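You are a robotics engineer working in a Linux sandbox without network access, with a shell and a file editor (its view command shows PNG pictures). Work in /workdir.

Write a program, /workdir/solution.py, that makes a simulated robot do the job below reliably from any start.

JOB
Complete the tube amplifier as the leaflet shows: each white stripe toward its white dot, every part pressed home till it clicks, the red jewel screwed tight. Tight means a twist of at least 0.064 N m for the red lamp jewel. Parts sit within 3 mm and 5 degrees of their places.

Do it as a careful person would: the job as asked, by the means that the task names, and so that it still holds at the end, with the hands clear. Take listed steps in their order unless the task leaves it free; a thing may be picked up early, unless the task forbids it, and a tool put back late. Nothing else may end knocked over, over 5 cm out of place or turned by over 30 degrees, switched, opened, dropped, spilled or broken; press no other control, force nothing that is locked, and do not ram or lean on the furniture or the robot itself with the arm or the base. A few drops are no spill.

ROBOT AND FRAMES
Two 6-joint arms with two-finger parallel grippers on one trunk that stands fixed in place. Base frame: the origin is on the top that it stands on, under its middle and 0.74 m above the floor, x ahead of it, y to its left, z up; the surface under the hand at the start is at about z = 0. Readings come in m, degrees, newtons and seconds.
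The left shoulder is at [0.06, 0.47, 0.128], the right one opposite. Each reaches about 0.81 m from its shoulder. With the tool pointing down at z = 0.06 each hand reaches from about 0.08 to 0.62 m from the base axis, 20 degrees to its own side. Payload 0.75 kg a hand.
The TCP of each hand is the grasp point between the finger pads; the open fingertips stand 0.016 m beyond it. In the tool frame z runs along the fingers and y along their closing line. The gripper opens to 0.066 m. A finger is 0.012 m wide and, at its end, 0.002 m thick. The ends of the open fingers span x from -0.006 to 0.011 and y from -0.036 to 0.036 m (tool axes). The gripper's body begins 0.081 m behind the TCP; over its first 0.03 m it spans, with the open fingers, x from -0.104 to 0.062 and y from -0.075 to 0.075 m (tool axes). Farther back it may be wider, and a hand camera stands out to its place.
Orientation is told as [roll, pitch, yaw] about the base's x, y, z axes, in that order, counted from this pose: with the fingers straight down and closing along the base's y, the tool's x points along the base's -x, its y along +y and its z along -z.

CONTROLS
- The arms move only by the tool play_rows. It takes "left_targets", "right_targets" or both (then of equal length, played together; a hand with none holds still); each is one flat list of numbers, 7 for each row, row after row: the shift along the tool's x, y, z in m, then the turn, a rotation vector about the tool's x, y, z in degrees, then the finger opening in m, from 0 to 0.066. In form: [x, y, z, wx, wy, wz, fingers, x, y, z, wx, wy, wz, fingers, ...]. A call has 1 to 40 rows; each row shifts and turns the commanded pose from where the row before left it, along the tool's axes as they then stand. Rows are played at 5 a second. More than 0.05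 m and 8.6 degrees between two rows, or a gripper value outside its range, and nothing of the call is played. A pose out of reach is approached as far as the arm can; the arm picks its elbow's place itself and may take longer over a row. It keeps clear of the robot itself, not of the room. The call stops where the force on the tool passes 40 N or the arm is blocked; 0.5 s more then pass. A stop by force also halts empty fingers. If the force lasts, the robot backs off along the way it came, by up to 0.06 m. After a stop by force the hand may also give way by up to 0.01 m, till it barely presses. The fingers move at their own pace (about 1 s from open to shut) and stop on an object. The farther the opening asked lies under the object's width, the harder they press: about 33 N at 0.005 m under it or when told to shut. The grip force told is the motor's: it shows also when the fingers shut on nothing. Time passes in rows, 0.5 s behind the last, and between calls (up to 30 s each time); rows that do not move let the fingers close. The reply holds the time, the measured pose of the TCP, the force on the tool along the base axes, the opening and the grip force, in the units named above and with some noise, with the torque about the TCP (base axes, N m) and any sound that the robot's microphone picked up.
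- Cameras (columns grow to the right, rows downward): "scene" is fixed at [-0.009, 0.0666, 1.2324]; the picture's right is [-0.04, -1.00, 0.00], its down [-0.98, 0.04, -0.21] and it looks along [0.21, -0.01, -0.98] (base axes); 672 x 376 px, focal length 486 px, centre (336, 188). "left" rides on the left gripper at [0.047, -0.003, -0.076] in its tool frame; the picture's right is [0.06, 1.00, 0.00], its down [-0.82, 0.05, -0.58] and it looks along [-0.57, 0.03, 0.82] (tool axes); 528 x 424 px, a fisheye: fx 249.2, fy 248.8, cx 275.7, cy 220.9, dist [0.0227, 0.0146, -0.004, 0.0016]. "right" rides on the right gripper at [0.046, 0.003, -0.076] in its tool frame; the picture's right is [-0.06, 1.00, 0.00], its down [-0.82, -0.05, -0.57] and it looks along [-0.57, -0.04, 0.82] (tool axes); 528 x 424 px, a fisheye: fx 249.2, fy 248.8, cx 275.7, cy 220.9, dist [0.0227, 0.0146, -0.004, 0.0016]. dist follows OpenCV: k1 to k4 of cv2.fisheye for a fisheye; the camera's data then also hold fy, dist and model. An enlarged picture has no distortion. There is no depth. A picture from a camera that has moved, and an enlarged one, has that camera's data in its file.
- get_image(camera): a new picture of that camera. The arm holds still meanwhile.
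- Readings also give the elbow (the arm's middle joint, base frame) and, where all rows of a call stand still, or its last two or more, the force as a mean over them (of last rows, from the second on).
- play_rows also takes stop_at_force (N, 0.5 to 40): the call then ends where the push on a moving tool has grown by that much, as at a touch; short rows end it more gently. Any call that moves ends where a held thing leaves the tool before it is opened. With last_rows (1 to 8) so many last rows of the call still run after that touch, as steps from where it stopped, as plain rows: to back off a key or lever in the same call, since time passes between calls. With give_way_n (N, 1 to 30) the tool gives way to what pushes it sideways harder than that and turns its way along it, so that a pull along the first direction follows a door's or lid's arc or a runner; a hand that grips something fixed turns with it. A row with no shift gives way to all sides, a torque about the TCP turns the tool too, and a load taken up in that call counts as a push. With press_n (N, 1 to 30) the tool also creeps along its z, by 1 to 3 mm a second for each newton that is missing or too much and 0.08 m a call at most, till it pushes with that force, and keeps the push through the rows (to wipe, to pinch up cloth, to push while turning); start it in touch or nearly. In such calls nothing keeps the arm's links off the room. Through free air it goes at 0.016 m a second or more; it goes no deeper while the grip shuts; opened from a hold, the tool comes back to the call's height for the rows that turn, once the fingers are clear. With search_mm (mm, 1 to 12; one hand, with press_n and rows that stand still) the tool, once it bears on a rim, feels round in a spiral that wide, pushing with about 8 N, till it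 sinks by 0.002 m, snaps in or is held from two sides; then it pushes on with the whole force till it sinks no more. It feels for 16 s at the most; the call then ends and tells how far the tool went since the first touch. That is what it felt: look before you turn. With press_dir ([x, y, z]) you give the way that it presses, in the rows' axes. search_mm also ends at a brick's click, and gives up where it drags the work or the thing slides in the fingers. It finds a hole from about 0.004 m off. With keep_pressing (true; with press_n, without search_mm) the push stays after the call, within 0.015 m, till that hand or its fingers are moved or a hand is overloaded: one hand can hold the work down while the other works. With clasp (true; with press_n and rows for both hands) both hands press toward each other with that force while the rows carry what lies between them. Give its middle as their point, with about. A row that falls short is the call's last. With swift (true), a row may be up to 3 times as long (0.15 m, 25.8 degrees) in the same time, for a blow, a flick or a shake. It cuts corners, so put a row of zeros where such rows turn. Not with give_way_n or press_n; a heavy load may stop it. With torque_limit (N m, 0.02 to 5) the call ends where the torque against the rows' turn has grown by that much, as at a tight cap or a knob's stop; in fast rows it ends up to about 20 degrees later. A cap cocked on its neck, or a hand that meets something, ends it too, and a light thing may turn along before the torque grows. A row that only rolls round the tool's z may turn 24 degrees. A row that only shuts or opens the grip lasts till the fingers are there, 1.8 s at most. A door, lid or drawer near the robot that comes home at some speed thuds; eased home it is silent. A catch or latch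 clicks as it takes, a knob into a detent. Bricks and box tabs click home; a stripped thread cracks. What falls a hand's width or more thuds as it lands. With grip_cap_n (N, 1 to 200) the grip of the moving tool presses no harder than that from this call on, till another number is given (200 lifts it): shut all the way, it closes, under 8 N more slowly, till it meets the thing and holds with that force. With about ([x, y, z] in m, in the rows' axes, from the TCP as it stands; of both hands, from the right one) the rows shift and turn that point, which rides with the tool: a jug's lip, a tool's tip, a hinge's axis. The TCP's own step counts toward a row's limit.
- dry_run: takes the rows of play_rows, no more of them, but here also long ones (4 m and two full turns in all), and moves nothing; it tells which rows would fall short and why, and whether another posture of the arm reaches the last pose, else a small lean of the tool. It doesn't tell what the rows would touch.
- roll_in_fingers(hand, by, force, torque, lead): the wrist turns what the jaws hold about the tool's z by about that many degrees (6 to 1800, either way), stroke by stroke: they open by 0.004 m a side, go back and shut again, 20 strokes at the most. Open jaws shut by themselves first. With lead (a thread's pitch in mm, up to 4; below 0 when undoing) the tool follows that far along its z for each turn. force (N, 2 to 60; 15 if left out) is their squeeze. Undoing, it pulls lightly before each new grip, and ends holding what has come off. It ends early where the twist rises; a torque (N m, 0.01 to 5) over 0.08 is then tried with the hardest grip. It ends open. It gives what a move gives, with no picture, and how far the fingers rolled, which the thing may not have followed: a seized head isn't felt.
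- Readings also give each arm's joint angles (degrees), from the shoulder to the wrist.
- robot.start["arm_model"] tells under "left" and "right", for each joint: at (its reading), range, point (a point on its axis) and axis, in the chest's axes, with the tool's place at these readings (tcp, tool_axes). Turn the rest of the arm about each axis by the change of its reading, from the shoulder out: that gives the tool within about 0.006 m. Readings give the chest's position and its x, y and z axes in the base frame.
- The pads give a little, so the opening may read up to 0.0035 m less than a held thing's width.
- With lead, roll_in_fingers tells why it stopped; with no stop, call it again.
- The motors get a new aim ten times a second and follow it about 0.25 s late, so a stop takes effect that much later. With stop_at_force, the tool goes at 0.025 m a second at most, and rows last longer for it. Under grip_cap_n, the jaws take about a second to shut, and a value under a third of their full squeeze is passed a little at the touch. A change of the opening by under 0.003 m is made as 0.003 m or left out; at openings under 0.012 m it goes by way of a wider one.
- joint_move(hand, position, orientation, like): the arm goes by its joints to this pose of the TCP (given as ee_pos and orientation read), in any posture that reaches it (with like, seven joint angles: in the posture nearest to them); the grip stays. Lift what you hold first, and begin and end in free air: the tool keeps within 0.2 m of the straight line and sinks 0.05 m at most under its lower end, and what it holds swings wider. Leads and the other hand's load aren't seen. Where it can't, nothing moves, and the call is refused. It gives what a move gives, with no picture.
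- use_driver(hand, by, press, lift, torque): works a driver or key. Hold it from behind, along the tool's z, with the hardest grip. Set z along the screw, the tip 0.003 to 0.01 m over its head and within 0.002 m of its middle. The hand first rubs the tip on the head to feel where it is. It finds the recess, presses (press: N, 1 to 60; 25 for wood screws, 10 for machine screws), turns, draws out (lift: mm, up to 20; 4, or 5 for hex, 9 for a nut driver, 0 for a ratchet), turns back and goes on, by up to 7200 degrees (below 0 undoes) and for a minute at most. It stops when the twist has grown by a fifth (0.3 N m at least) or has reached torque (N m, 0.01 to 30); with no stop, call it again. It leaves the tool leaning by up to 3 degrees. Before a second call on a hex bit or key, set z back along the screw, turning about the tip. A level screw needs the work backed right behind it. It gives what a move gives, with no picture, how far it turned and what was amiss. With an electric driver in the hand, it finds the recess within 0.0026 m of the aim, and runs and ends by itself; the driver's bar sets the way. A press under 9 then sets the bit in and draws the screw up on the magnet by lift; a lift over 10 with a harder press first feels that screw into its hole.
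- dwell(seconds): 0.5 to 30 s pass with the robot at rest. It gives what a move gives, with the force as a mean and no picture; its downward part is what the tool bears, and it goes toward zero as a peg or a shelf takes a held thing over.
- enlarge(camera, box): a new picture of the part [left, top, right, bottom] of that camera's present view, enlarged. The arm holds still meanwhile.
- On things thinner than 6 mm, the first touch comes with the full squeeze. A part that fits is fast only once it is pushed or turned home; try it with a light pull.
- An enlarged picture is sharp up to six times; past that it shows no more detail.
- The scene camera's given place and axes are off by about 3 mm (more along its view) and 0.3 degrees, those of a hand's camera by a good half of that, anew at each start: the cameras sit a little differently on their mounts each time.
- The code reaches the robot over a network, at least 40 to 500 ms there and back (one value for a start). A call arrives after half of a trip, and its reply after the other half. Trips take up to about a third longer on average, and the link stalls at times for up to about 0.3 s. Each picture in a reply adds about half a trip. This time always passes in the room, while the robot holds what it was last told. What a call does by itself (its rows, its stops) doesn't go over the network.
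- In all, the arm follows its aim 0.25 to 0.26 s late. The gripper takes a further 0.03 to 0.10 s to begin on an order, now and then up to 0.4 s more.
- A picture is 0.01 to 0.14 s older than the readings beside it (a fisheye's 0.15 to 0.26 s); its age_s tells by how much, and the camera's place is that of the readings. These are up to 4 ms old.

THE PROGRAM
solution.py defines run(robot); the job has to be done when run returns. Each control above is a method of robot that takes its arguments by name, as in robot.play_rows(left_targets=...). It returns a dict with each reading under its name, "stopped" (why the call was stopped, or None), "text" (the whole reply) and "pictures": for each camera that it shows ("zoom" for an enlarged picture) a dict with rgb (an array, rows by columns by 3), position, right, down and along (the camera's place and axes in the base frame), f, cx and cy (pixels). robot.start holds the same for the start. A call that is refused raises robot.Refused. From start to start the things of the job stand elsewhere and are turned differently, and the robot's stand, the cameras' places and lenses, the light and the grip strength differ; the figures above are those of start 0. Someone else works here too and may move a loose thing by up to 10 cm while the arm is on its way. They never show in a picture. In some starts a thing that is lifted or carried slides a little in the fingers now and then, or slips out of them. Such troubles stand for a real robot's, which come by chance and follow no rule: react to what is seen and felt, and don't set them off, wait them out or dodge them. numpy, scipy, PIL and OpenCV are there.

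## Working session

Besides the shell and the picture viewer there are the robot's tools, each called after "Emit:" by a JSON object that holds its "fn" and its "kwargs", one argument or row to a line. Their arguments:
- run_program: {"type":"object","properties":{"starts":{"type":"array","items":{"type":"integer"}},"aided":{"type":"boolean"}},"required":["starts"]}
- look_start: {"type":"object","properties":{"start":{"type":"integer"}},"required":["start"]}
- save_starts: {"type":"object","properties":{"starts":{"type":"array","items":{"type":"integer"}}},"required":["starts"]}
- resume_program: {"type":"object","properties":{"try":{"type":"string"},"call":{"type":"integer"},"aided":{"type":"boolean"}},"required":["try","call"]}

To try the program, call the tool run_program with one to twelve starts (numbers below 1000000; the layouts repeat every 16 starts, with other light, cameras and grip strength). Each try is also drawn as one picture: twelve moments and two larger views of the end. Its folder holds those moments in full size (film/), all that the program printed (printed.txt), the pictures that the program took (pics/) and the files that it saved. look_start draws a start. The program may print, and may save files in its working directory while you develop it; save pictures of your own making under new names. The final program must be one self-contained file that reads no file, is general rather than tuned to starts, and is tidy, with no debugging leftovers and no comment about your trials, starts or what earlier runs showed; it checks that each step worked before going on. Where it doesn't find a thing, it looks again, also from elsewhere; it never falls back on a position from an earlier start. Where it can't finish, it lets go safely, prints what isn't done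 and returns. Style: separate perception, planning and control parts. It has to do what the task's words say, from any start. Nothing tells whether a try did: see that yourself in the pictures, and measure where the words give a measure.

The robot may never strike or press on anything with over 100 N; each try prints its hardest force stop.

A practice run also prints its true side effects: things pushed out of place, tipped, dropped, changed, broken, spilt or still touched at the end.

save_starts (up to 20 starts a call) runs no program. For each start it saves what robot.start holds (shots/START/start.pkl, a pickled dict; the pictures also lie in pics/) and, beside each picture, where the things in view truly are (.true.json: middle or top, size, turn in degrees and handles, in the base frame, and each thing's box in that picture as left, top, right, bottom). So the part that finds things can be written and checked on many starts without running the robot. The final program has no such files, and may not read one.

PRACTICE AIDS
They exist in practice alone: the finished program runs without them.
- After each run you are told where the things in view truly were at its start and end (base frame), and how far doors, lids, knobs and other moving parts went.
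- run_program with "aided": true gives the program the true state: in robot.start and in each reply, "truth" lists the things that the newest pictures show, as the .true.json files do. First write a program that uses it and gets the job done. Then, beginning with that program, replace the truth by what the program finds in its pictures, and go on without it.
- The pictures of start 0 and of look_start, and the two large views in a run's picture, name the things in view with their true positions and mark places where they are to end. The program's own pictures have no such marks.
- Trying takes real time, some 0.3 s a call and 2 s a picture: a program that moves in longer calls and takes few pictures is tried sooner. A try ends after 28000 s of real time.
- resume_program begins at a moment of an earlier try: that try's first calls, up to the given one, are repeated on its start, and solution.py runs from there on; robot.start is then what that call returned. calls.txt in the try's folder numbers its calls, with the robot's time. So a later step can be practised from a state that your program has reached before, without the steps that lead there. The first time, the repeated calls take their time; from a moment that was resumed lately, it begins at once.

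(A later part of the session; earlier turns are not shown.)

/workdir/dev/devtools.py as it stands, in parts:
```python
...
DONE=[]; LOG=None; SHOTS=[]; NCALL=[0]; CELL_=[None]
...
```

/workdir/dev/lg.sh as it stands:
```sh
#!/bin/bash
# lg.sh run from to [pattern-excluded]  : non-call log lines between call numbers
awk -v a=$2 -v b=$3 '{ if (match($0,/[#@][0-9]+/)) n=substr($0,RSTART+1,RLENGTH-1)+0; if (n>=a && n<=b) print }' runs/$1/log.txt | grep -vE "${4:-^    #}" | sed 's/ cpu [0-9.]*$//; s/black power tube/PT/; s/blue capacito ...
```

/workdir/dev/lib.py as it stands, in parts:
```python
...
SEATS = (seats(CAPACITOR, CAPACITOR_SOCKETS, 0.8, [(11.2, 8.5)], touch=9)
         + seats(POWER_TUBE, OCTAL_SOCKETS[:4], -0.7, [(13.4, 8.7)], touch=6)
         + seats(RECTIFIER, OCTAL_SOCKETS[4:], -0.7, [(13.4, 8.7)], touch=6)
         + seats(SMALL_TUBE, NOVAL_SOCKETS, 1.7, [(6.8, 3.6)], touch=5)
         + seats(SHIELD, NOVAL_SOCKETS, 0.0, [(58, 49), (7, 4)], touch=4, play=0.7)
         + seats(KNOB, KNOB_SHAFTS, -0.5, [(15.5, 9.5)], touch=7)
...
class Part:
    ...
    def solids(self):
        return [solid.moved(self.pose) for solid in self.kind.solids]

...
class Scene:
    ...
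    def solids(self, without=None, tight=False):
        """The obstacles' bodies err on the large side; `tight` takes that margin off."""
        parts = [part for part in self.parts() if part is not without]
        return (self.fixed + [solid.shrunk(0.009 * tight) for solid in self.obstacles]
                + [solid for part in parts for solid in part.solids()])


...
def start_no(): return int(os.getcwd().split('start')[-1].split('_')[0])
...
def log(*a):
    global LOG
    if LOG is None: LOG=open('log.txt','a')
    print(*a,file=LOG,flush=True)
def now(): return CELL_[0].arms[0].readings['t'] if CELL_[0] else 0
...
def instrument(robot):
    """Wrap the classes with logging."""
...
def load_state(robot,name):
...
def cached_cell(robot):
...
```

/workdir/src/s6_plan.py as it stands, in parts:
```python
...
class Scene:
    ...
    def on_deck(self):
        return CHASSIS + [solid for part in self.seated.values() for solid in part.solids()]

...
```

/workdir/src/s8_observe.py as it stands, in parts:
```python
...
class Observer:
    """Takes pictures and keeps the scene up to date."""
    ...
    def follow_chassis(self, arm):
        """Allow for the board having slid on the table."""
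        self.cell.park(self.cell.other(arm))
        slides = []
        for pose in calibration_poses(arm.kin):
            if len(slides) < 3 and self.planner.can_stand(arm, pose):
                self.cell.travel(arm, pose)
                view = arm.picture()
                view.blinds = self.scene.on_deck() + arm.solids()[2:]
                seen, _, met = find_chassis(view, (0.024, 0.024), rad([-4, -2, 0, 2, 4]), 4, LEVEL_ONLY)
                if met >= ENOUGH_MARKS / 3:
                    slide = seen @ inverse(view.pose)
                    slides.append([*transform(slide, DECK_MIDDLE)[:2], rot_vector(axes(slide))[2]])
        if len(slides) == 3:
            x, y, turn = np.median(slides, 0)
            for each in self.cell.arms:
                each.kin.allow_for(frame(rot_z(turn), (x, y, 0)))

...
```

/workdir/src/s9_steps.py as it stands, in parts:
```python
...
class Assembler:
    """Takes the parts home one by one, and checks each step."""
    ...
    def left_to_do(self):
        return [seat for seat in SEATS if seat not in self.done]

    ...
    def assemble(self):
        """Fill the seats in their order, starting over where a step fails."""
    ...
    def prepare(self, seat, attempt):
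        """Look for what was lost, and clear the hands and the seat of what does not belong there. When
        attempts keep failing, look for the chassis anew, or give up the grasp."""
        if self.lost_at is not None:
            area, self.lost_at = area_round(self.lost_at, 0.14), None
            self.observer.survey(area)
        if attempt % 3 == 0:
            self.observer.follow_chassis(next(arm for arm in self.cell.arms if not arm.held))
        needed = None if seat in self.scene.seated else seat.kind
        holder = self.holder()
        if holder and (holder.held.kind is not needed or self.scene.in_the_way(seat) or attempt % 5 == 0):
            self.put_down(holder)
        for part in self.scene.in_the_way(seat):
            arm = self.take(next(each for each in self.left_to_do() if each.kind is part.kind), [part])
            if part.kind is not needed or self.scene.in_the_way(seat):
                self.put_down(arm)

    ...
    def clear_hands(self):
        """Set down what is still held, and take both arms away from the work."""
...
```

```bash
cd /workdir; python3 - <<'E'
import re
p='src/s8_observe.py'; s=open(p).read()
s=s.replace("self.scene.on_deck() + arm.solids()[2:]","self.scene.on_deck() + arm.solids()[:2]")
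open(p,'w').write(s)
p='src/s9_steps.py'; s=open(p).read()
s=s.replace("next(each for each in self.left_to_do() if each.kind is part.kind)","next(each for each in self.left_to_do() + SEATS if each.kind is part.kind)")
open(p,'w').write(s)
E
cat > dev/h5.py <<'E'
_run=run
CFG=eval(open('/workdir/dev/cfg.txt').read())
class Enough(BaseException): pass
def run(robot):
    robot=instrument(robot); c=CFG.get(start_no(),{})
    pr=Assembler.prepare; fails=[0]
    def prepare(self,seat,attempt):
        fails[0]+=attempt>1
        if fails[0]>c.get('fails',CFG.get('fails',8)) or attempt>c.get('att',CFG.get('att',5)): log('ENOUGH'); raise Enough()
        return pr(self,seat,attempt)
    Assembler.prepare=prepare
    try:
        if 'state' in c or 'seats' in c:
            cell=load_state(robot,'/workdir/runs/'+c['state']) if 'state' in c else cached_cell(robot)
            A=Assembler(cell,Observer(cell)); A.done={SEATS[i] for i in DONE}
            if 'seats' in c: A.done|={s for i,s in enumerate(SEATS) if i not in c['seats']}
            try: A.assemble()
            except Failed as e: print(e)
            A.clear_hands()
        else: _run(robot)
    except Enough: pass
    log('END t',now(),'calls',NCALL[0],'cpu',time.process_time())
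E
cat > dev/cfg.txt <<'E'
{'fails':4,'att':4,
 1:dict(seats=[0,1,2,6]),
 2:dict(seats=[7,8,10,11]),
 3:dict(seats=[13,14,15,16]),
 4:dict(seats=[0,9,12,13]),
}
E
python3 dev/build.py dev/h5.py; python3 -m pyflakes dev/lib.py 2>&1 | head; cd dev; cat fake.py | head -60
```

```text
python3.13: No module named pyflakes
from data import *
import lib
KK={k.name:k for k in KIT}
class FakeRobot:
    class Refused(Exception): pass
    def __init__(s,start): s.start=pickle.load(open(f'/workdir/shots/{start}/start.pkl','rb')); s.t=0; s.calls=0; s.state=dict(s.start)
    def bind(s,cell):
        s.arms={a.name:a for a in cell.arms}; s.cmd={a.name:a.command for a in cell.arms}
    def reply(s,n,gap=None):
        a=s.arms[n]; c=a.kin.backward(s.cmd[n]); q=c.copy()
        for _ in range(4): q=c+COMPLIANCE*a.kin.gravity_torques(q)
        old=a.joints(); q=np.clip(old,q-FRICTION_LAG,q+FRICTION_LAG)
        T=a.kin.forward(q); s.calls+=1
        r={n+'_ee_pos':place(T),n+'_orientation':Rotation.from_matrix(axes(T)@TOOL_DOWN).as_euler('xyz',degrees=True),n+'_joint angles':np.insert(q,2,0),'stopped':None,'text':'heard: snap'}
        if gap is not None: r[n+'_finger_gap']=gap if gap>0 else s.width-0.001; r[n+'_finger_force']=0 if gap>0 else 33
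        return r
    def play_rows(s,**k):
        n='left' if 'left_targets' in k else 'right'; R=np.reshape(k[n+'_targets'],(-1,7)); assert len(R)<=40
        for r in R:
            assert length(r[:3])<=0.05 and length(r[3:6])<=8.6,r
            s.cmd[n]=s.cmd[n]@frame(rot(rad(r[3:6])),r[:3])
        s.t+=0.2*len(R)+0.8
        return s.reply(n,R[-1,6])
    def joint_move(s,hand,position,orientation,like):
        s.cmd[hand]=frame(Rotation.from_euler('xyz',orientation,degrees=True).as_matrix()@TOOL_DOWN,position); return s.reply(hand)
class FakeObserver(Observer):
    rng=np.random.default_rng(1)
    def confirm(s,arm,part):
        if part.kind is KNOB and pointing(part.pose)[2]>0.5: s.stripe(part,arm)
        return True
    def stripe(s,part,arm):
        if part.kind.stripe is None or part.roll_known: return
        if s.rng.random()<0.5 or part.kind is KNOB: part.roll_to(part.pose@frame(rot_z(s.rng.uniform(0,6.28)))); part.roll_known=True
    def measure_held(s,arm,helper=None,clarity=0):
        part=arm.carried(); s.stripe(part,arm); arm.hold(part)
    def measure_at_rest(s,part,arms): return 1
def fake_cell(start):
    robot=FakeRobot(start); cell=Cell(robot); robot.bind(cell)
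    cal=pickle.load(open(f'/workdir/dev/kin/{start}.pkl','rb'))
    for a in cell.arms:
        e,sg,m=cal[a.name]; a.kin.mount=m; a.kin._set_errors(e)
    cell.scene.fixed+=stand_solids([a.kin for a in cell.arms])
    cell.scene.obstacles=find_obstacles(np.load(f'/workdir/data/votes{start}.npy'),cell.scene.fixed)
    parts=[Part(KK[n],p,sc) for n,p,sc in pickle.load(open(f'/workdir/data/found{start}.pkl','rb'))]
    known=cell.scene.solids(tight=True)
    cell.scene.loose=best_parts([p for p in parts if not p.runs_into(known)],KIT,0.33)
    for p in cell.scene.loose:
        p.pose=come_to_rest(p,[])
        if p.kind is KNOB and pointing(p.pose)[2]>0.5: FakeObserver(cell).stripe(p,None)
    for a in cell.arms: cell.park(a)
    return robot,cell
def why(cell,arm,q):
    out=[]
    names={id(TABLE):'table'}; names.update({id(s):'chassis' for s in CHASSIS}); names.update({id(s):'fit' for s in FITTINGS+BOARD})
    S=[(names.get(id(s),'fixed%s'%np.round(s.high,2)),s) for s in cell.scene.fixed+cell.scene.obstacles]+[(p.kind.name,s) for p in cell.scene.loose+cell.scene.seated for s in p.solids()]+[('other%d'%i,s) for i,s in enumerate(cell.other(arm).solids())]
    for n,s in S:
        g=gap_to_solids(transform(arm.kin.true_pose(q[None]),arm.balls()[:,:3]),arm.balls()[:,3],[s])[0]; g2=arm_gaps(arm.kin,q[None],arm.balls(),[s])[0]
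        if g2<0.02 and g2<arm_gaps(arm.kin,q[None],arm.balls(),[])[0]: out.append('%s %.0f/%.0f'%(n,g*1e3,g2*1e3))
    return 'q%s p%s self %.0f %s'%(q.round(),place(arm.kin.true_pose(q)).round(3),1e3*arm_gaps(arm.kin,q[None],arm.balls(),[])[0],out)
_path=Planner.path
```

```bash
cd /workdir; cat > dev/lint.py <<'E'
import ast,glob,builtins,collections,re,symtable
src=''.join(open(f).read() for f in sorted(glob.glob('/workdir/src/s*.py')))
T=ast.parse(src)
top=symtable.symtable(src,'x','exec'); defined={s.get_name() for s in top.get_symbols() if s.is_assigned() or s.is_imported() or s.is_namespace()}
def walk(t):
    for s in t.get_symbols():
        if s.is_global() and s.is_referenced() and s.get_name() not in defined and not hasattr(builtins,s.get_name()): print('UNDEFINED',s.get_name(),t.get_name())
        if t.get_type()=='function' and s.is_local() and not s.is_referenced() and s.get_name() not in ('_','self') and not any(s.get_name() in [x.get_name() for x in c.get_symbols()] for c in t.get_children()) and not s.get_name().startswith('.'): print('unused local',s.get_name(),t.get_name())
    for c in t.get_children(): walk(c)
walk(top)
names=collections.Counter(n.id for n in ast.walk(T) if isinstance(n,ast.Name) and isinstance(n.ctx,ast.Load))
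attrs=collections.Counter(n.attr for n in ast.walk(T) if isinstance(n,ast.Attribute) and isinstance(n.ctx,ast.Load))
print('unused globals',sorted(d for d in defined if not names[d]))
meth=set()
for c in ast.walk(T):
    if isinstance(c,ast.ClassDef):
        seen=set()
        for f in c.body:
            if isinstance(f,ast.FunctionDef):
                meth.add(f.name)
                if f.name in seen: print('TWICE',f.name)
                seen.add(f.name)
                if not attrs[f.name] and not f.name.startswith('__'): print('unused method',c.name,f.name)
            elif isinstance(f,ast.AnnAssign): meth.add(f.target.id)
            elif isinstance(f,ast.Assign): meth|={n.id for n in ast.walk(f) if isinstance(n,ast.Name)}
stored={n.attr for n in ast.walk(T) if isinstance(n,ast.Attribute) and isinstance(n.ctx,ast.Store)}
own={n.attr for n in ast.walk(T) if isinstance(n,ast.Attribute) and isinstance(n.ctx,ast.Load) and re.fullmatch(r'(self|arm|cell|scene|planner|observer|part|seat|kind|kin|giver|taker|move)(\.(cell|scene|planner|observer|kin|kind|arm|held))*',ast.unparse(n.value))}
print('unknown attrs',sorted(own-meth-stored))
print('stored never read',sorted(a for a in stored if not attrs[a]))
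print('long lines',[(i+1,len(l)) for i,l in enumerate(src.split('\n')) if len(l)>120], 'total',src.count('\n'))
E
python3 dev/lint.py
```

```text
unused local at turned_on_lathe
unused local sides turned_on_lathe
unused local radius stubs
unused local top stubs
unused local kind seats
unused local above_deck seats
unused local entry seats
unused local deep seats
unused local play seats
unused local push seats
unused local opening hand_solids
unused local side hand_solids
unused local opening hand_balls
unused local low hand_balls
unused local high hand_balls
unused local radius hand_balls
unused local tool arm_solids
unused local profile stand_solids
unused local middle stand_solids
unused local wrist arm_gaps
unused local kind edge_score
unused local pose edge_score
unused local offsets edge_score
unused local around tint_score
unused local stretch tint_score
unused local reach best_fit
unused local kind line_contrast
unused local axis runs_into
unused local lean body_round
unused local labels find_obstacles
unused local column in_the_way
unused local without solids
unused local tight solids
unused local arm bad_memories
unused local poses bad_memories
unused local poses stepping_stones
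unused local closed handover
unused local low solids_between
unused local high solids_between
unused local readings __init__
unused local tight choose
unused globals ['CAPACITOR_TOP', '_', 'run', 'wrap']
unknown attrs []
stored never read []
long lines [(1056, 125), (1452, 121), (1536, 123), (1568, 123), (1587, 126), (1595, 130), (1682, 122), (1786, 122), (2116, 121)] total 2597
```

Emit:
{"fn": "run_program", "kwargs": {
  "starts": [1,2,3,4]
}}

```text
start 1: the program ran to its end; ended at 532 s after 411 calls; force stops 0; side effects: amp can1 is still touched; picture: runs/022_start1/film.png
truly, at the start (base frame, m): amplifier chassis middle [0.347, 0.13, 0.069], turned -90.0 degrees; small tube middle [0.154, -0.001, 0.01], turned 29.0 degrees; small tube middle [0.461, -0.264, 0.019], turned 165.0 degrees; small tube middle [0.176, -0.305, 0.01], turned -159.0 degrees; blue capacitor middle [0.145, 0.293, 0.016], turned -52.0 degrees; blue capacitor middle [0.383, 0.465, 0.025], turned 167.0 degrees; brown rectifier tube middle [0.46, 0.472, 0.026], turned -72.0 degrees; black power tube middle [0.335, 0.375, 0.058], turned -113.0 degrees; black power tube middle [0.51, 0.38, 0.015], turned 176.0 degrees; black power tube middle [0.404, 0.519, 0.024], turned -93.0 degrees; black power tube middle [0.523, 0.142, 0.015], turned -177.0 degrees; tube shield middle [0.197, 0.064, 0.022], turned 139.0 degrees; tube shield middle [0.3, -0.185, 0.04], turned -78.0 degrees; tube shield middle [0.149, -0.262, 0.013], turned 94.0 degrees; pointer knob middle [0.131, -0.123, 0.01], turned -88.0 degrees; pointer knob middle [0.419, -0.155, 0.019], turned -22.0 degrees
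truly, at the end (base frame, m): amplifier chassis middle [0.347, 0.13, 0.069], turned -90.0 degrees; small tube middle [0.154, -0.001, 0.01], turned 29.0 degrees; small tube middle [0.461, -0.264, 0.019], turned 165.0 degrees; small tube middle [0.176, -0.305, 0.01], turned -159.0 degrees; blue capacitor middle [0.417, 0.117, 0.118], turned 2.0 degrees; blue capacitor middle [0.383, 0.465, 0.025], turned 167.0 degrees; brown rectifier tube middle [0.46, 0.472, 0.026], turned -72.0 degrees; black power tube middle [0.335, 0.375, 0.058], turned -113.0 degrees; black power tube middle [0.51, 0.38, 0.015], turned 176.0 degrees; black power tube middle [0.404, 0.519, 0.024], turned -93.0 degrees; black power tube middle [0.523, 0.142, 0.015], turned -177.0 degrees; tube shield middle [0.198, 0.064, 0.022], turned 139.0 degrees; tube shield middle [0.3, -0.185, 0.04], turned -78.0 degrees; tube shield middle [0.149, -0.262, 0.013], turned 94.0 degrees; pointer knob middle [0.131, -0.123, 0.01], turned -88.0 degrees; pointer knob middle [0.419, -0.155, 0.019], turned -22.0 degrees
blue capacitor 1: the blue capacitor did not go into its seat
blue capacitor 1: the blue capacitor did not go into its seat
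blue capacitor 1: the blue capacitor did not go into its seat
blue capacitor 1: the blue capacitor did not go into its seat

start 2: the program ran to its end; ended at 581 s after 365 calls; force stops 0; side effects: none; picture: runs/022_start2/film.png
truly, at the start (base frame, m): amplifier chassis middle [0.347, 0.03, 0.069], turned -90.0 degrees; small tube middle [0.139, -0.239, 0.01], turned 180.0 degrees; small tube middle [0.264, -0.382, 0.019], turned -93.0 degrees; small tube middle [0.189, -0.422, 0.01], turned -85.0 degrees; blue capacitor middle [0.174, 0.138, 0.02], turned 127.0 degrees; blue capacitor middle [0.41, 0.42, 0.025], turned -3.0 degrees; brown rectifier tube middle [0.293, 0.396, 0.026], turned -178.0 degrees; black power tube middle [0.335, 0.275, 0.058], turned -113.0 degrees; black power tube middle [0.384, 0.348, 0.024], turned 7.0 degrees; black power tube middle [0.52, 0.216, 0.015], turned -46.0 degrees; black power tube middle [0.146, 0.326, 0.015], turned 108.0 degrees; tube shield middle [0.18, 0.037, 0.018], turned -30.0 degrees; tube shield middle [0.3, -0.285, 0.04], turned -78.0 degrees; tube shield middle [0.467, -0.358, 0.022], turned 133.0 degrees; pointer knob middle [0.146, -0.141, 0.01], turned 123.0 degrees; pointer knob middle [0.4, -0.279, 0.019], turned -78.0 degrees
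truly, at the end (base frame, m): amplifier chassis middle [0.347, 0.03, 0.069], turned -90.0 degrees; small tube middle [0.278, 0.124, 0.087], turned -89.0 degrees; small tube middle [0.278, 0.178, 0.087], turned -89.0 degrees; small tube middle [0.189, -0.422, 0.01], turned -85.0 degrees; blue capacitor middle [0.173, 0.138, 0.02], turned 127.0 degrees; blue capacitor middle [0.41, 0.42, 0.025], turned -3.0 degrees; brown rectifier tube middle [0.293, 0.396, 0.026], turned -178.0 degrees; black power tube middle [0.335, 0.275, 0.058], turned -113.0 degrees; black power tube middle [0.384, 0.348, 0.024], turned 7.0 degrees; black power tube middle [0.52, 0.216, 0.015], turned -46.0 degrees; black power tube middle [0.146, 0.326, 0.015], turned 108.0 degrees; tube shield middle [0.278, 0.124, 0.088], turned -113.0 degrees; tube shield middle [0.278, 0.178, 0.088], turned -134.0 degrees; tube shield middle [0.467, -0.358, 0.022], turned 133.0 degrees; pointer knob middle [0.146, -0.141, 0.01], turned 123.0 degrees; pointer knob middle [0.4, -0.279, 0.019], turned -78.0 degrees
tube shield 1: the tube shield did not click home

start 3: the program ran to its end; ended at 618 s after 370 calls; force stops 0; side effects: none; picture: runs/022_start3/film.png
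truly, at the start (base frame, m): amplifier chassis middle [0.347, -0.07, 0.069], turned -90.0 degrees; small tube middle [0.165, -0.194, 0.01], turned 64.0 degrees; small tube middle [0.457, -0.434, 0.019], turned -95.0 degrees; small tube middle [0.209, -0.533, 0.01], turned 43.0 degrees; blue capacitor middle [0.197, 0.17, 0.025], turned 57.0 degrees; blue capacitor middle [0.245, 0.245, 0.045], turned -97.0 degrees; brown rectifier tube middle [0.142, 0.307, 0.017], turned -140.0 degrees; black power tube middle [0.335, 0.175, 0.058], turned -113.0 degrees; black power tube middle [0.4, 0.324, 0.024], turned -91.0 degrees; black power tube middle [0.313, 0.279, 0.025], turned -137.0 degrees; black power tube middle [0.228, 0.433, 0.015], turned -104.0 degrees; tube shield middle [0.179, -0.042, 0.019], turned 82.0 degrees; tube shield middle [0.3, -0.385, 0.04], turned -78.0 degrees; tube shield middle [0.276, -0.432, 0.022], turned 154.0 degrees; pointer knob middle [0.127, -0.268, 0.01], turned -34.0 degrees; pointer knob middle [0.581, -0.145, 0.01], turned -45.0 degrees
truly, at the end (base frame, m): amplifier chassis middle [0.347, -0.07, 0.069], turned -90.0 degrees; small tube middle [0.165, -0.194, 0.01], turned 64.0 degrees; small tube middle [0.456, -0.434, 0.019], turned -95.0 degrees; small tube middle [0.209, -0.533, 0.01], turned 43.0 degrees; blue capacitor middle [0.197, 0.17, 0.025], turned 60.0 degrees; blue capacitor middle [0.245, 0.245, 0.045], turned -97.0 degrees; brown rectifier tube middle [0.142, 0.307, 0.017], turned -140.0 degrees; black power tube middle [0.335, 0.175, 0.058], turned -113.0 degrees; black power tube middle [0.4, 0.324, 0.025], turned -91.0 degrees; black power tube middle [0.313, 0.279, 0.025], turned -119.0 degrees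; black power tube middle [0.228, 0.433, 0.015], turned -104.0 degrees; tube shield middle [0.178, -0.042, 0.019], turned 81.0 degrees; tube shield middle [0.3, -0.385, 0.04], turned -78.0 degrees; tube shield middle [0.276, -0.432, 0.022], turned 154.0 degrees; pointer knob middle [0.281, -0.084, 0.067], turned -90.0 degrees; pointer knob middle [0.281, -0.13, 0.067], turned -90.0 degrees

start 4: the program ran to its end; ended at 429 s after 358 calls; force stops 0; side effects: amp can2 is still touched; picture: runs/022_start4/film.png
truly, at the start (base frame, m): amplifier chassis middle [0.347, 0.13, 0.069], turned -90.0 degrees; small tube middle [0.197, 0.127, 0.019], turned 25.0 degrees; small tube middle [0.208, -0.343, 0.01], turned 7.0 degrees; small tube middle [0.466, -0.254, 0.019], turned 142.0 degrees; blue capacitor middle [0.231, 0.346, 0.025], turned 73.0 degrees; blue capacitor middle [0.459, 0.453, 0.025], turned 100.0 degrees; brown rectifier tube middle [0.517, 0.292, 0.017], turned -137.0 degrees; black power tube middle [0.335, 0.375, 0.058], turned -113.0 degrees; black power tube middle [0.527, 0.37, 0.015], turned -31.0 degrees; black power tube middle [0.409, 0.444, 0.024], turned 18.0 degrees; black power tube middle [0.56, 0.193, 0.015], turned -84.0 degrees; tube shield middle [0.155, -0.131, 0.013], turned 76.0 degrees; tube shield middle [0.3, -0.185, 0.04], turned -78.0 degrees; tube shield middle [0.319, -0.244, 0.022], turned -87.0 degrees; pointer knob middle [0.384, -0.135, 0.019], turned -61.0 degrees; pointer knob middle [0.152, -0.291, 0.01], turned 70.0 degrees
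truly, at the end (base frame, m): amplifier chassis middle [0.347, 0.13, 0.069], turned -90.0 degrees; small tube middle [0.197, 0.127, 0.019], turned 25.0 degrees; small tube middle [0.208, -0.343, 0.01], turned 7.0 degrees; small tube middle [0.466, -0.254, 0.019], turned 142.0 degrees; blue capacitor middle [0.232, 0.346, 0.025], turned 73.0 degrees; blue capacitor middle [0.416, 0.118, 0.119], turned 36.0 degrees; brown rectifier tube middle [0.517, 0.292, 0.017], turned -137.0 degrees; black power tube middle [0.335, 0.375, 0.058], turned -113.0 degrees; black power tube middle [0.527, 0.37, 0.015], turned -31.0 degrees; black power tube middle [0.409, 0.444, 0.024], turned 18.0 degrees; black power tube middle [0.56, 0.193, 0.015], turned -84.0 degrees; tube shield middle [0.155, -0.131, 0.013], turned 76.0 degrees; tube shield middle [0.3, -0.185, 0.04], turned -78.0 degrees; tube shield middle [0.319, -0.244, 0.022], turned -87.0 degrees; pointer knob middle [0.384, -0.135, 0.019], turned -61.0 degrees; pointer knob middle [0.152, -0.291, 0.01], turned 70.0 degrees
blue capacitor 1: the blue capacitor did not go into its seat
blue capacitor 1: the blue capacitor did not go into its seat
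blue capacitor 1: the blue capacitor did not go into its seat
blue capacitor 1: the blue capacitor did not go into its seat
```

```bash
cd /workdir; dev/lg.sh 022_start1 0 150; echo; dev/lg.sh 022_start4 0 110
```

```text
FILL@4 t8 0 CAP 1 attempt 1
TAKE@4 t8 
  confirm@8 CAP r=True score [0.8] moved [0.7 -0.3 0.0] turn [-0.0 -0.0 -0.5] at [-180.7 136.7 15.7] axis [-34.9 45.4] roll -144.8 known 0 stripes []
CLOSE_ON@8 t14 left tilt 105 at [-210.7 175.8 21.7] q[ 60.  -7. 143.   7.  60.   7.]
LIFT@13 t21 
REGRASP_FOR@16 t24 
HAND_OVER@16 t24 cost 5.3
  measure_held@23 CAP r=ok score [0.73 0.74] moved [0.1 0.6 0.9] turn [0.3 -0.4 -0.2] grip [-16.2 0.0 -0.8] axis [55.4 0.4] known 0 stripes []
CLOSE_ON@23 t40 right tilt 90 at [-138.5 -110.6 204.8] q[  60.   17.  122.  140.   68. -123.]
  measure_held@33 CAP r=ok score [0.69 0.71] moved [0.3 -0.1 0.5] turn [-0.4 -0.3 0.3] grip [16.0 0.1 1.4] axis [57.3 -0.2] known 0 stripes []
HAND_OVER@33 t53 cost 1.6
  measure_held@39 CAP r=ok score [0.75 0.79] moved [-0.0 -0.1 0.5] turn [0.0 0.1 -0.2] grip [16.2 0.2 1.2] axis [57.3 -0.1] known 0 stripes []
CLOSE_ON@39 t69 left tilt 0 at [-222.8 -151.7 140.0] q[ 65.  12. 111.  81.  46. 120.]
  measure_held@49 CAP r=ok score [0.81 0.76] moved [-0.1 -0.9 0.2] turn [0.0 -0.1 0.1] grip [3.5 0.2 22.9] axis [0.0 0.1] known 0 stripes []
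LINE_UP@49 t82 
  measure_held@59 CAP r=ok score [0.81 0.71] moved [0.2 -0.1 -0.5] turn [-0.2 -0.0 0.0] grip [3.4 -0.1 23.3] axis [-0.1 0.1] known 0 stripes []
FEEL_IN@59 t103 tilt 0.2 q[ 43.  29.  65.   4.  87. 149.]
  POISE tries 5 [-0.2 0.4 -2.3]
  SINK from [-0.2 0.4 12.9] to [0.4 0.4 7.6] tcp [0.2 0.7 7.6] calls 2 [-0.7, -0.1, 8.1] {}
  POISE tries 4 [0.3 -0.4 1.3]
  SINK from [0.3 -0.4 16.5] to [0.7 -0.5 7.3] tcp [0.3 -0.1 7.3] calls 2 [0.3, 0.0, 4.8] {}
  POISE tries 4 [0.5 -0.2 0.3]
  SINK from [0.5 -0.2 15.5] to [1.0 0.0 6.3] tcp [0.7 0.3 6.3] calls 2 [0.2, 0.2, 4.4] {}
  POISE tries 5 [0.1 -0.3 -0.0]
  SINK from [0.1 -0.3 15.2] to [-0.3 -0.4 6.3] tcp [-0.5 -0.0 6.3] calls 2 [0.1, 0.9, 2.6] {}
  POISE tries 3 [-0.2 -0.2 0.8]
  SINK from [-0.2 -0.2 16.0] to [-0.4 0.1 11.1] tcp [-0.6 0.4 11.1] calls 2 [-2.1, -0.1, 3.5] {}
  POISE tries 2 [-0.1 -0.2 3.0]
  SINK from [-0.1 -0.2 18.2] to [-0.8 0.3 10.9] tcp [-1.0 0.6 10.9] calls 2 [1.1, -0.3, 4.0] {}
  POISE tries 4 [-0.3 0.0 3.4]
  SINK from [-0.3 0.0 18.6] to [0.6 -0.2 8.0] tcp [0.2 0.2 8.0] calls 2 [0.2, 0.4, 3.9] {}
!! feel_in@127 Failed: the CAP did not go into its seat
LIFT@127 t184 
FILL@129 t186 0 CAP 1 attempt 2
REGRASP_FOR@129 t186 
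LINE_UP@129 t186 
  measure_held@136 CAP r=ok score [0.8  0.69] moved [-0.0 -0.3 -0.3] turn [-1.9 -0.7 0.0] grip [4.1 0.1 23.1] axis [-2.3 0.3] known 0 stripes []
FEEL_IN@136 t192 tilt 2.3 q[ 43.  29.  64.   4.  88. 149.]
  POISE tries 4 [0.2 0.3 0.2]
  SINK from [0.2 0.3 15.4] to [0.2 0.4 7.6] tcp [-0.1 0.5 7.6] calls 2 [-0.9, 1.2, 4.8] {}

FILL@2 t2 0 CAP 1 attempt 1
TAKE@2 t2 
  confirm@6 CAP r=True score [0.79] moved [-0.0 -0.3 -0.1] turn [-0.0 0.2 -0.1] at [144.5 330.7 24.0] axis [-56.1 -11.7] roll -167.3 known 0 stripes []
CLOSE_ON@6 t7 left tilt 90 at [94.6 320.3 31.5] q[  3.  15. 109.   1.  57.  13.]
LIFT@10 t12 
REGRASP_FOR@13 t16 
HAND_OVER@13 t16 cost 4.1
  measure_held@21 CAP r=ok score [0.78 0.74] moved [-2.2 0.1 -0.2] turn [-0.0 -0.3 -0.8] grip [-18.9 0.1 5.1] axis [57.3 0.5] known 0 stripes []
CLOSE_ON@21 t35 right tilt 90 at [-220.3 -134.8 125.3] q[ 73.   9. 133. 137.  39. 117.]
  measure_held@33 CAP r=ok score [0.73 0.76] moved [-0.3 0.8 -0.2] turn [0.0 0.0 0.2] grip [16.7 0.3 2.7] axis [57.3 -0.0] known 0 stripes []
HAND_OVER@33 t48 cost 1.4
  measure_held@39 CAP r=ok score [0.72 0.79] moved [0.2 0.3 0.1] turn [0.3 0.0 -0.2] grip [16.3 0.4 3.2] axis [57.3 0.2] known 0 stripes []
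CLOSE_ON@39 t57 left tilt 0 at [-214.5 -138.3 153.1] q[ 65.  11. 104.  58.  53. 126.]
  measure_held@49 CAP r=ok score [0.81 0.77] moved [-0.2 0.9 1.2] turn [0.6 -0.3 -0.1] grip [2.4 0.8 22.3] axis [0.9 0.3] known 0 stripes []
LINE_UP@49 t69 
  measure_held@59 CAP r=ok score [0.81 0.74] moved [-0.1 -0.3 0.3] turn [-0.6 -0.1 0.0] grip [2.7 0.7 22.3] axis [0.3 0.3] known 0 stripes []
FEEL_IN@59 t89 tilt 0.4 q[ 43.  29.  65.   2.  86. 139.]
  POISE tries 2 [-0.3 -0.4 -0.4]
  SINK from [-0.3 -0.4 14.8] to [0.6 -1.7 7.3] tcp [-0.0 -1.0 7.3] calls 2 [1.8, -2.6, 6.0] {}
  POISE tries 5 [-0.2 -0.3 -1.6]
  SINK from [-0.2 -0.3 13.6] to [0.2 -0.7 6.9] tcp [-0.1 -0.4 6.8] calls 2 [-0.4, 1.5, 5.0] {}
  POISE tries 2 [-0.3 -0.1 0.8]
  SINK from [-0.3 -0.1 16.0] to [0.5 -0.0 6.0] tcp [0.2 0.2 6.0] calls 3 [-0.9, 0.7, 5.1] {}
  POISE tries 3 [-0.2 -0.2 -0.2]
  SINK from [-0.2 -0.2 15.0] to [-0.2 -0.4 5.8] tcp [-0.5 -0.1 5.8] calls 2 [-1.0, -0.3, 3.7] {}
  POISE tries 8 [0.9 0.1 -0.4]
  SINK from [0.9 0.1 14.8] to [1.4 0.6 7.1] tcp [0.9 0.9 7.1] calls 2 [3.0, -2.5, 5.4] {}
```

```bash
cd /workdir; dev/lg.sh 022_start1 59 72 XXXX 330; echo; dev/lg.sh 022_start2 0 400 | grep -vE "confirm|HAND_OVER|CLOSE_ON|LIFT|REGRASP|TAKE|LINE_UP"
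```

```text
  measure_held@59 CAP r=ok score [0.81 0.71] moved [0.2 -0.1 -0.5] turn [-0.2 -0.0 0.0] grip [3.4 -0.1 23.3] axis [-0.1 0.1] known 0 stripes []
FEEL_IN@59 t103 tilt 0.2 q[ 43.  29.  65.   4.  87. 149.]
    #60 t104.5 l play1 p[67.7 -7.6 137.6] F[0.3, -0.2, -1.1] T[-0.03, -0.1, 0.01] gap 30.7/32 
    #61 t105.5 l play1 p[70.1 -9.8 131.6] F[0.2, -0.6, 1.1] T[0.01, 0.03, -0.01] gap 30.7/33 
    #62 t106.5 l play1 p[68.0 -8.0 135.8] F[-0.7, -0.6, -3.1] T[-0.02, -0.05, 0.03] gap 30.7/34 
    #63 t107.5 l play1 p[69.8 -8.5 130.0] F[6.4, -4.6, -0.4] T[0.01, 0.05, -0.02] gap 30.7/33 
    #64 t108.5 l play1 p[67.1 -6.6 135.3] F[0.9, 0.1, -3.4] T[-0.01, -0.06, 0.02] gap 30.7/33 
    #65 t109.5 l play1 p[68.6 -8.2 127.1] F[1.4, -1.6, 1.1] T[0.05, 0.04, -0.03] gap 30.7/33 
    #66 t110.5 l play1 p[68.1 -7.2 136.0] F[-3.0, 2.9, -2.2] T[-0.05, -0.01, 0.03] gap 30.7/33 
    #67 t111.5 l play1 p[69.5 -8.2 131.8] F[0.6, -0.8, 0.5] T[-0.02, 0.0, 0.05] gap 30.7/33 
    #68 t112.4 l play1 p[67.5 -6.5 134.6] F[-3.5, 3.6, -2.6] T[-0.02, -0.07, 0.01] gap 30.7/33 
    #69 t113.4 l play1 p[68.8 -7.3 127.4] F[2.3, -2.1, 0.5] T[0.05, 0.02, 0.07] gap 30.7/33 
  POISE tries 5 [-0.2 0.4 -2.3]
    #70 t115.2 l play5 p[69.2 -7.0 122.3] F[-1.5, 0.7, 3.9] T[-0.03, -0.1, -0.07] gap 30.7/33 
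    #71 t117.0 l play5 p[69.2 -7.1 122.2] F[-0.7, -0.1, 8.1] T[0.1, 0.05, -0.07] gap 30.7/33 
  SINK from [-0.2 0.4 12.9] to [0.4 0.4 7.6] tcp [0.2 0.7 7.6] calls 2 [-0.7, -0.1, 8.1] {}
    #72 t118.2 l play2 p[67.0 -4.6 130.8] F[0.2, 0.8, -3.1] T[-0.02, -0.01, -0.02] gap 30.7/33 

FILL@4 t7 7 ST 1 attempt 1
  measure_held@24 ST r=ok score [0.57 0.6 ] moved [0.5 1.2 -0.8] turn [-1.9 0.2 -0.1] grip [13.0 0.4 7.6] axis [57.3 0.0] known 0 stripes ['36:0.06', '93:0.01']
  measure_held@36 ST r=ok score [0.56 0.62] moved [-0.1 0.2 0.7] turn [-0.1 -0.1 0.1] grip [4.9 0.2 15.3] axis [-0.5 -0.1] known 0 stripes ['72:0.04', '40:0.17']
  measure_held@46 ST r=ok score [0.55 0.47] moved [0.2 -0.8 -0.1] turn [0.6 -0.6 68.4] grip [4.0 0.7 15.4] axis [-0.8 -0.2] known 1 stripes ['-159:0.00', '0:0.50']
  measure_held@52 ST r=ok score [0.61 0.52] moved [1.3 -0.4 0.8] turn [-0.1 0.3 -0.6] grip [4.9 0.5 14.9] axis [-0.4 -0.1] known 1 stripes ['-142:0.03', '-0:0.60']
FEEL_IN@52 t89 tilt 0.4 q[  54.    6.  104.   -2.   73. -119.]
  POISE tries 4 [0.3 -0.0 0.4]
  SINK from [0.3 -0.0 11.2] to [-0.1 -0.0 1.0] tcp [-0.1 0.2 1.0] calls 2 [1.4, -0.5, 5.9] {}
PRESS@62 t102 
  LEAN 4.0 [-0.0 0.0 0.9] [-0.3 -0.0 0.5] [0.6, 0.3, 9.3] [0.05, 0.05, -0.04] {}
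  LEAN 4.0 [0.1 -0.1 1.0] [-0.4 -0.1 0.5] [-0.4, -0.2, 13.7] [0.04, -0.01, 0.03] {}
  LEAN 4.0 [-0.0 0.1 -0.1] [-0.2 -0.0 0.4] [1.4, -0.9, 16.8] [0.01, 0.11, -0.02] {'snap': 1}
CHECK@68 t110 
  measure_at_rest@71 ST r=0.693 score [0.67 0.61] moved [-0.1 -0.4 -0.2] turn [0.4 -0.1 -0.3] at [-69.3 148.5 58.3] axis [-0.2 -0.1] roll 0.0 known 1 stripes ['-154:0.00', '-0:0.56']
FILL@71 t111 8 ST 2 attempt 1
  measure_held@90 ST r=ok score [0.6  0.56] moved [0.3 0.7 -0.4] turn [0.1 0.0 -0.0] grip [12.3 0.1 8.3] axis [57.3 0.0] known 1 stripes ['112:0.05', '27:0.00']
  measure_held@100 ST r=ok score [0.56 0.56] moved [2.3 0.3 -0.5] turn [-1.2 -4.7 -5.6] grip [2.6 0.0 15.6] axis [-0.0 -0.2] known 1 stripes ['-0:0.35', '47:0.15']
  measure_held@109 ST r=ok score [0.55 0.53] moved [-0.1 -0.0 -0.6] turn [-0.3 0.0 -1.1] grip [2.8 -0.1 16.1] axis [-0.1 0.1] known 1 stripes ['1:0.28', '-0:0.53']
FEEL_IN@109 t182 tilt 0.1 q[58. 14. 93. -3. 76. 51.]
  POISE tries 5 [0.2 0.1 0.3]
  SINK from [0.2 0.1 11.1] to [0.9 0.2 0.2] tcp [0.6 0.4 0.2] calls 2 [-0.1, -1.1, 5.4] {}
PRESS@121 t196 
  LEAN 4.0 [0.6 0.4 0.1] [-0.2 -0.3 0.1] [1.2, -2.4, 9.9] [0.07, 0.1, -0.02] {}
  LEAN 4.0 [0.7 0.5 0.2] [-0.2 -0.2 0.1] [0.3, 0.2, 11.7] [-0.18, 0.05, 0.07] {}
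  LEAN 4.0 [0.6 0.7 0.0] [-0.1 -0.2 0.1] [-0.8, 0.1, 15.8] [-0.09, 0.05, 0.04] {}
  LEAN 4.0 [0.4 0.4 -0.5] [-0.2 -0.1 0.1] [0.3, -0.7, 18.7] [-0.06, 0.09, 0.09] {'snap': 1}
CHECK@128 t204 
  measure_at_rest@131 ST r=0.692 score [0.62 0.63] moved [0.2 0.1 0.0] turn [0.2 0.3 -0.1] at [-68.7 95.3 58.1] axis [0.2 0.0] roll -0.0 known 1 stripes ['1:0.17', '0:0.44']
FILL@131 t205 10 SH 1 attempt 1
PUT_DOWN@144 t229 
  measure_held@172 SH r=ok score [0.7  0.69] moved [0.6 -0.1 0.2] turn [0.3 0.4 -0.0] grip [3.0 0.4 21.8] axis [-0.1 0.6] known 0 stripes []
FEEL_IN@172 t280 tilt 0.6 q[ 54.   2.  96.  -3.  83. -77.]
  POISE tries 3 [-0.4 -0.3 1.4]
  SINK from [-0.4 -0.3 63.4] to [0.4 -0.6 4.9] tcp [0.4 -0.2 4.9] calls 11 [0.4, -0.1, 5.4] {}
  POISE tries 1 [-0.6 0.7 3.6]
  SINK from [-0.6 0.7 12.5] to [-0.0 0.0 4.5] tcp [-0.2 0.1 4.5] calls 3 [0.3, 1.0, 5.7] {'pop': 1}
PRESS@194 t314 
!! insert@197 Failed: the SH did not click home
FILL@197 t319 7 ST 1 attempt 2
PUT_DOWN@197 t319 
PRESS_ON_TOP@203 t337 
  POISE tries 2 [-0.2 -0.2 -1.0]
  SINK from [-0.2 -0.2 6.0] to [-0.6 -0.2 -0.7] tcp [-0.6 -0.2 -0.7] calls 2 [-0.3, -0.2, 5.9] {}
PRESS@211 t349 
  LEAN 4.0 [-0.1 -0.7 -0.9] [-0.0 0.2 0.1] [1.3, -2.3, 8.8] [0.01, 0.03, 0.04] {}
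  LEAN 4.0 [-0.2 -0.4 -1.2] [-0.0 0.2 0.1] [0.5, -1.2, 13.4] [0.15, 0.07, 0.03] {}
  LEAN 4.0 [-1.2 0.3 -1.8] [0.3 0.5 0.2] [-0.8, -0.2, 16.1] [0.03, -0.02, 0.05] {'snap': 1}
FILL@216 t354 10 SH 1 attempt 2
  measure_held@237 SH r=ok score [0.63 0.7 ] moved [0.3 0.3 0.2] turn [0.1 0.1 -0.0] grip [1.9 -0.3 21.8] axis [0.2 -0.1] known 0 stripes []
FEEL_IN@237 t390 tilt 0.3 q[ 53.   2.  97.  -3.  83. 117.]
  POISE tries 2 [-0.1 -0.3 0.3]
  SINK from [-0.1 -0.3 62.3] to [0.1 -0.2 1.5] tcp [0.1 -0.1 1.5] calls 8 [0.8, 0.4, 3.5] {}
PRESS@249 t409 
  LEAN 4.0 [0.1 0.0 1.5] [-0.1 0.0 0.4] [-0.3, 0.2, 7.5] [-0.03, 0.04, 0.01] {}
  LEAN 4.0 [0.2 0.0 1.4] [-0.2 -0.1 0.4] [1.5, -1.3, 14.8] [0.04, 0.06, 0.01] {}
  LEAN 2.0 [0.1 0.0 1.4] [-0.3 -0.0 0.4] [-0.2, -0.9, 13.8] [0.0, 0.02, 0.03] {}
  LEAN 2.6 [0.1 0.1 1.4] [-0.3 -0.0 0.4] [-0.6, -0.2, 15.6] [-0.13, 0.01, 0.03] {}
  LEAN 2.0 [0.2 0.2 1.4] [-0.2 -0.1 0.4] [0.5, -1.4, 18.5] [-0.17, 0.0, 0.01] {}
CHECK@257 t418 
  measure_at_rest@260 SH r=0.801 score [0.8  0.67] moved [0.3 -1.1 -1.7] turn [-0.1 -0.1 0.0] at [-69.0 148.8 58.2] axis [0.1 0.0] roll 0.4 known 0 stripes []
PRESS_ON_TOP@260 t419 
  POISE tries 2 [0.3 0.1 -0.9]
  SINK from [0.3 0.1 6.1] to [-0.2 0.4 0.8] tcp [-0.2 0.5 0.7] calls 2 [-1.2, 1.3, 3.9] {}
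PRESS@269 t431 
  LEAN 4.0 [-0.1 0.6 0.6] [-0.1 -0.0 0.3] [0.5, -0.3, 7.3] [0.05, 0.08, -0.03] {}
  LEAN 4.0 [-0.1 0.5 0.6] [-0.1 -0.1 0.3] [0.3, -0.6, 10.6] [0.05, 0.05, 0.04] {}
  LEAN 4.0 [-0.3 1.0 0.6] [-0.0 -0.0 0.3] [-0.2, 1.8, 15.2] [-0.22, -0.02, -0.01] {}
  LEAN 4.0 [-0.1 1.3 0.5] [0.1 0.0 0.3] [-0.7, 1.2, 17.8] [-0.23, -0.06, 0.0] {}
  LEAN 4.0 [-0.1 1.1 -0.3] [0.2 0.1 0.3] [-1.0, 1.6, 20.9] [-0.26, 0.03, 0.08] {'snap': 1}
FILL@276 t438 11 SH 2 attempt 1
  measure_held@296 SH r=ok score [0.67 0.72] moved [0.8 -0.2 -0.1] turn [-0.4 -0.7 0.2] grip [15.2 0.2 6.0] axis [57.3 -0.1] known 0 stripes []
  measure_held@308 SH r=ok score [0.71 0.72] moved [0.1 -1.0 0.4] turn [0.1 0.2 -0.0] grip [3.7 0.3 21.1] axis [0.0 -0.1] known 0 stripes []
  measure_held@318 SH r=ok score [0.74 0.65] moved [0.1 -0.3 0.4] turn [-0.1 -0.2 -0.0] grip [4.0 0.7 21.0] axis [-0.2 -0.1] known 0 stripes []
FEEL_IN@318 t513 tilt 0.2 q[  58.   10.   86.   -3.   86. -160.]
  POISE tries 4 [0.1 -0.3 -0.4]
  SINK from [0.1 -0.3 61.6] to [0.4 -0.8 0.8] tcp [0.1 -0.5 0.7] calls 7 [0.9, -0.6, 3.4] {}
PRESS@333 t534 
  LEAN 4.0 [-0.1 -0.2 0.7] [-0.2 -0.4 0.2] [-1.3, 1.8, 7.3] [-0.15, -0.14, -0.03] {}
  LEAN 4.0 [-0.2 -0.1 0.7] [-0.2 -0.3 0.2] [-0.1, 0.7, 10.5] [-0.08, -0.14, -0.04] {}
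  LEAN 4.0 [-0.2 -0.1 0.7] [-0.2 -0.3 0.2] [-0.4, 1.5, 14.0] [-0.22, -0.08, 0.0] {}
  LEAN 2.4 [-0.5 0.1 0.7] [-0.1 -0.2 0.2] [-1.0, 2.0, 18.3] [-0.16, -0.12, -0.07] {}
CHECK@340 t542 
  measure_at_rest@343 SH r=0.821 score [0.79 0.71] moved [0.7 -0.1 0.5] turn [0.0 0.1 0.0] at [-69.1 95.0 58.0] axis [-0.0 0.0] roll 0.1 known 0 stripes []
PRESS_ON_TOP@343 t544 
  POISE tries 3 [1.1 0.1 -1.1]
  SINK from [1.1 0.1 5.9] to [0.2 -0.3 0.4] tcp [0.1 -0.3 0.4] calls 2 [0.0, -0.5, 4.8] {}
PRESS@354 t558 
  LEAN 4.0 [-0.2 -0.2 0.4] [-0.2 -0.4 -0.2] [-0.1, 1.0, 7.1] [-0.1, -0.11, -0.05] {}
  LEAN 4.0 [-0.3 0.0 0.4] [-0.2 -0.3 -0.2] [0.6, -0.3, 11.1] [-0.07, -0.12, -0.01] {}
  LEAN 4.0 [-0.4 -0.1 0.3] [-0.2 -0.3 -0.1] [-1.3, 1.7, 15.1] [-0.04, -0.12, 0.02] {}
  LEAN 4.0 [-0.4 -0.1 0.3] [-0.2 -0.3 -0.1] [-0.1, 0.3, 19.4] [-0.03, -0.01, 0.03] {}
  LEAN 4.0 [-0.4 -0.1 0.3] [-0.2 -0.3 -0.1] [0.3, -0.1, 22.9] [0.07, 0.03, 0.03] {}
  LEAN 4.0 [0.1 0.0 -0.6] [-0.1 -0.3 -0.1] [0.4, 0.6, 24.4] [-0.23, -0.01, 0.02] {'snap': 1}
CLEAR_HANDS@362 t566 
END t 580.6 calls 365
```

```bash
cd /workdir; for r in 019_start100 019_start101 019_start105; do echo == $r; grep -nE "^FILL|^INSERT" runs/$r/log.txt | head -4; done; dev/lg.sh 019_start100 270 300 XXXX 150 | grep -vE "measure|confirm"; echo; dev/lg.sh 022_start1 129 260 | grep -E "SINK|FEEL"
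```

```text
== 019_start100
159:FILL@283 t287 0 blue capacitor 1
239:FILL@351 t416 1 blue capacitor 2
319:FILL@421 t525 2 black power tube 1
382:FILL@464 t577 3 black power tube 2
== 019_start101
163:FILL@292 t272 0 blue capacitor 1
220:FILL@339 t361 1 blue capacitor 2
288:FILL@394 t437 1 blue capacitor 2
307:FILL@409 t455 1 blue capacitor 2
== 019_start105
163:FILL@292 t284 0 blue capacitor 1
229:FILL@346 t391 1 blue capacitor 2
287:FILL@395 t466 2 black power tube 1
327:FILL@424 t505 3 black power tube 2
    #272 t273.7 r play1 p[88.3 -239.6 256.9] F[4.6, 4.3, 3.4] T[-0.04, 0.05, -0.04] gap 66.0/0 
    #273 t274.9 r dwel p[87.9 -239.3 257.0] F[2.8, 4.4, 1.7] T[-0.04, 0.07, -0.05] gap 66.0/0 
    #275 t276.8 r play4 p[177.1 -364.7 265.0] F[-0.9, -0.4, -2.4] T[0.03, -0.03, 0.04] gap 66.0/0 
    #276 t278.0 r dwel p[177.0 -364.8 265.8] F[-0.2, -1.1, -2.9] T[0.04, -0.06, 0.03] gap 66.0/0 
    #280 t279.6 r play1 p[188.5 -398.3 269.4] F[6.5, 2.9, 2.8] T[-0.01, 0.09, -0.02] gap 66.0/0 
    #281 t280.8 r dwel p[188.1 -398.1 269.3] F[6.2, 3.5, 3.6] T[-0.04, 0.05, -0.09] gap 66.0/0 
    #283 t286.8 r play24 p[-46.7 -593.4 327.9] F[3.2, -0.2, 1.6] T[0.0, -0.05, 0.06] gap 66.0/0 
LISTED cpu 37 views 56 capab 0.83 [-115.3 217.2 25.0]; knobp 0.82 [87.4 -252.6 18.6]; knobp 0.79 [37.1 -264.7 18.6]; capab 0.77 [111.7 324.3 24.6]; tu
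FILL@283 t287 0 CAP 1
TAKE@283 t287 
    #284 t317.9 l play1 p[-50.8 341.8 327.2] F[0.7, 0.4, 0.0] T[0.0, 0.11, 0.01] gap 47.9/0 
    #285 t320.0 l play7 p[95.0 319.0 91.8] F[-0.1, 0.6, 1.2] T[0.0, 0.07, -0.04] gap 47.9/0 
    #286 t321.2 l dwel p[95.3 319.0 90.5] F[-0.4, 0.5, 1.6] T[-0.06, 0.11, -0.03] gap 47.9/0 
CLOSE_ON@287 t321 left tilt 90 at [94.9 320.4 31.5] q[  3.  16. 109.   1.  57.  13.]
    #288 t322.8 l play3 p[95.6 320.1 66.6] F[0.8, -0.9, 1.6] T[0.05, 0.09, 0.02] gap 47.9/0 
    #289 t324.5 l play5 p[95.4 320.2 34.8] F[0.1, 0.4, 1.7] T[0.03, 0.07, 0.01] gap 47.9/0 
    #290 t325.6 l play1 p[94.6 320.3 30.6] F[-1.4, 0.8, 0.7] T[0.01, -0.02, 0.0] gap 47.9/0 
    #291 t326.9 l play1 p[93.7 321.4 29.6] F[0.7, 0.0, 6.3] T[0.01, 0.23, -0.01] gap 30.4/33 
    #292 t328.1 l play3 p[93.6 321.4 49.5] F[0.4, -0.5, -2.8] T[-0.04, -0.03, 0.01] gap 30.4/33 
    #293 t329.6 l play4 p[95.1 320.9 91.4] F[-0.2, 0.3, -2.8] T[0.01, -0.06, -0.03] gap 30.4/33 
REGRASP_FOR@293 t330 
HAND_OVER@293 t330 cost 3.9
    #294 t334.6 l play19 p[-236.9 -181.0 107.6] F[0.1, -1.0, 0.8] T[0.04, 0.04, -0.05] gap 30.4/33 
    #295 t335.9 r play1 p[-49.2 -594.3 326.8] F[0.4, -0.2, 1.6] T[0.04, 0.05, -0.01] gap 45.9/0 
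    #296 t344.7 r play40 p[-153.0 -273.5 158.5] F[-0.5, 1.4, 0.8] T[0.05, 0.04, -0.08] gap 45.9/0 
    #297 t346.2 r play4 p[-236.0 -258.4 131.8] F[0.2, 0.3, 1.0] T[-0.03, 0.08, -0.08] gap 45.9/0 
    #298 t347.5 l dwel p[-237.0 -180.8 105.5] F[0.3, -0.1, 0.8] T[0.05, 0.04, -0.01] gap 30.4/32 
    #300 t349.0 r dwel p[-236.9 -258.6 130.8] F[1.1, 1.0, 1.7] T[-0.03, 0.07, 0.05] gap 45.9/0 

FEEL_IN@136 t192 tilt 2.3 q[ 43.  29.  64.   4.  88. 149.]
  SINK from [0.2 0.3 15.4] to [0.2 0.4 7.6] tcp [-0.1 0.5 7.6] calls 2 [-0.9, 1.2, 4.8] {}
  SINK from [-0.7 -0.2 17.9] to [-0.1 0.4 8.2] tcp [-0.2 0.6 8.2] calls 2 [-1.4, 2.1, 5.1] {}
  SINK from [0.0 0.2 16.5] to [-0.2 0.6 7.3] tcp [-0.2 0.7 7.3] calls 2 [0.3, 0.5, 5.0] {}
  SINK from [0.1 0.5 15.0] to [-0.2 -0.2 7.8] tcp [-0.5 -0.1 7.8] calls 2 [0.0, 0.3, 4.0] {}
  SINK from [0.2 -0.2 18.3] to [1.0 0.7 8.0] tcp [0.9 0.7 8.0] calls 2 [-1.2, 0.8, 3.7] {}
  SINK from [0.0 -0.3 14.2] to [0.1 -0.7 11.1] tcp [-0.3 -0.1 11.1] calls 2 [3.6, -1.8, 5.7] {}
  SINK from [0.4 0.3 14.8] to [0.1 0.2 6.9] tcp [-0.0 0.4 6.9] calls 2 [1.0, -0.6, 4.7] {}
FEEL_IN@248 t340 tilt 5.4 q[43. 29. 65.  3. 86. 45.]
  SINK from [-0.4 -0.4 15.3] to [0.6 -0.6 7.7] tcp [0.2 -0.3 7.7] calls 2 [-2.2, 1.8, 4.1] {}
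```

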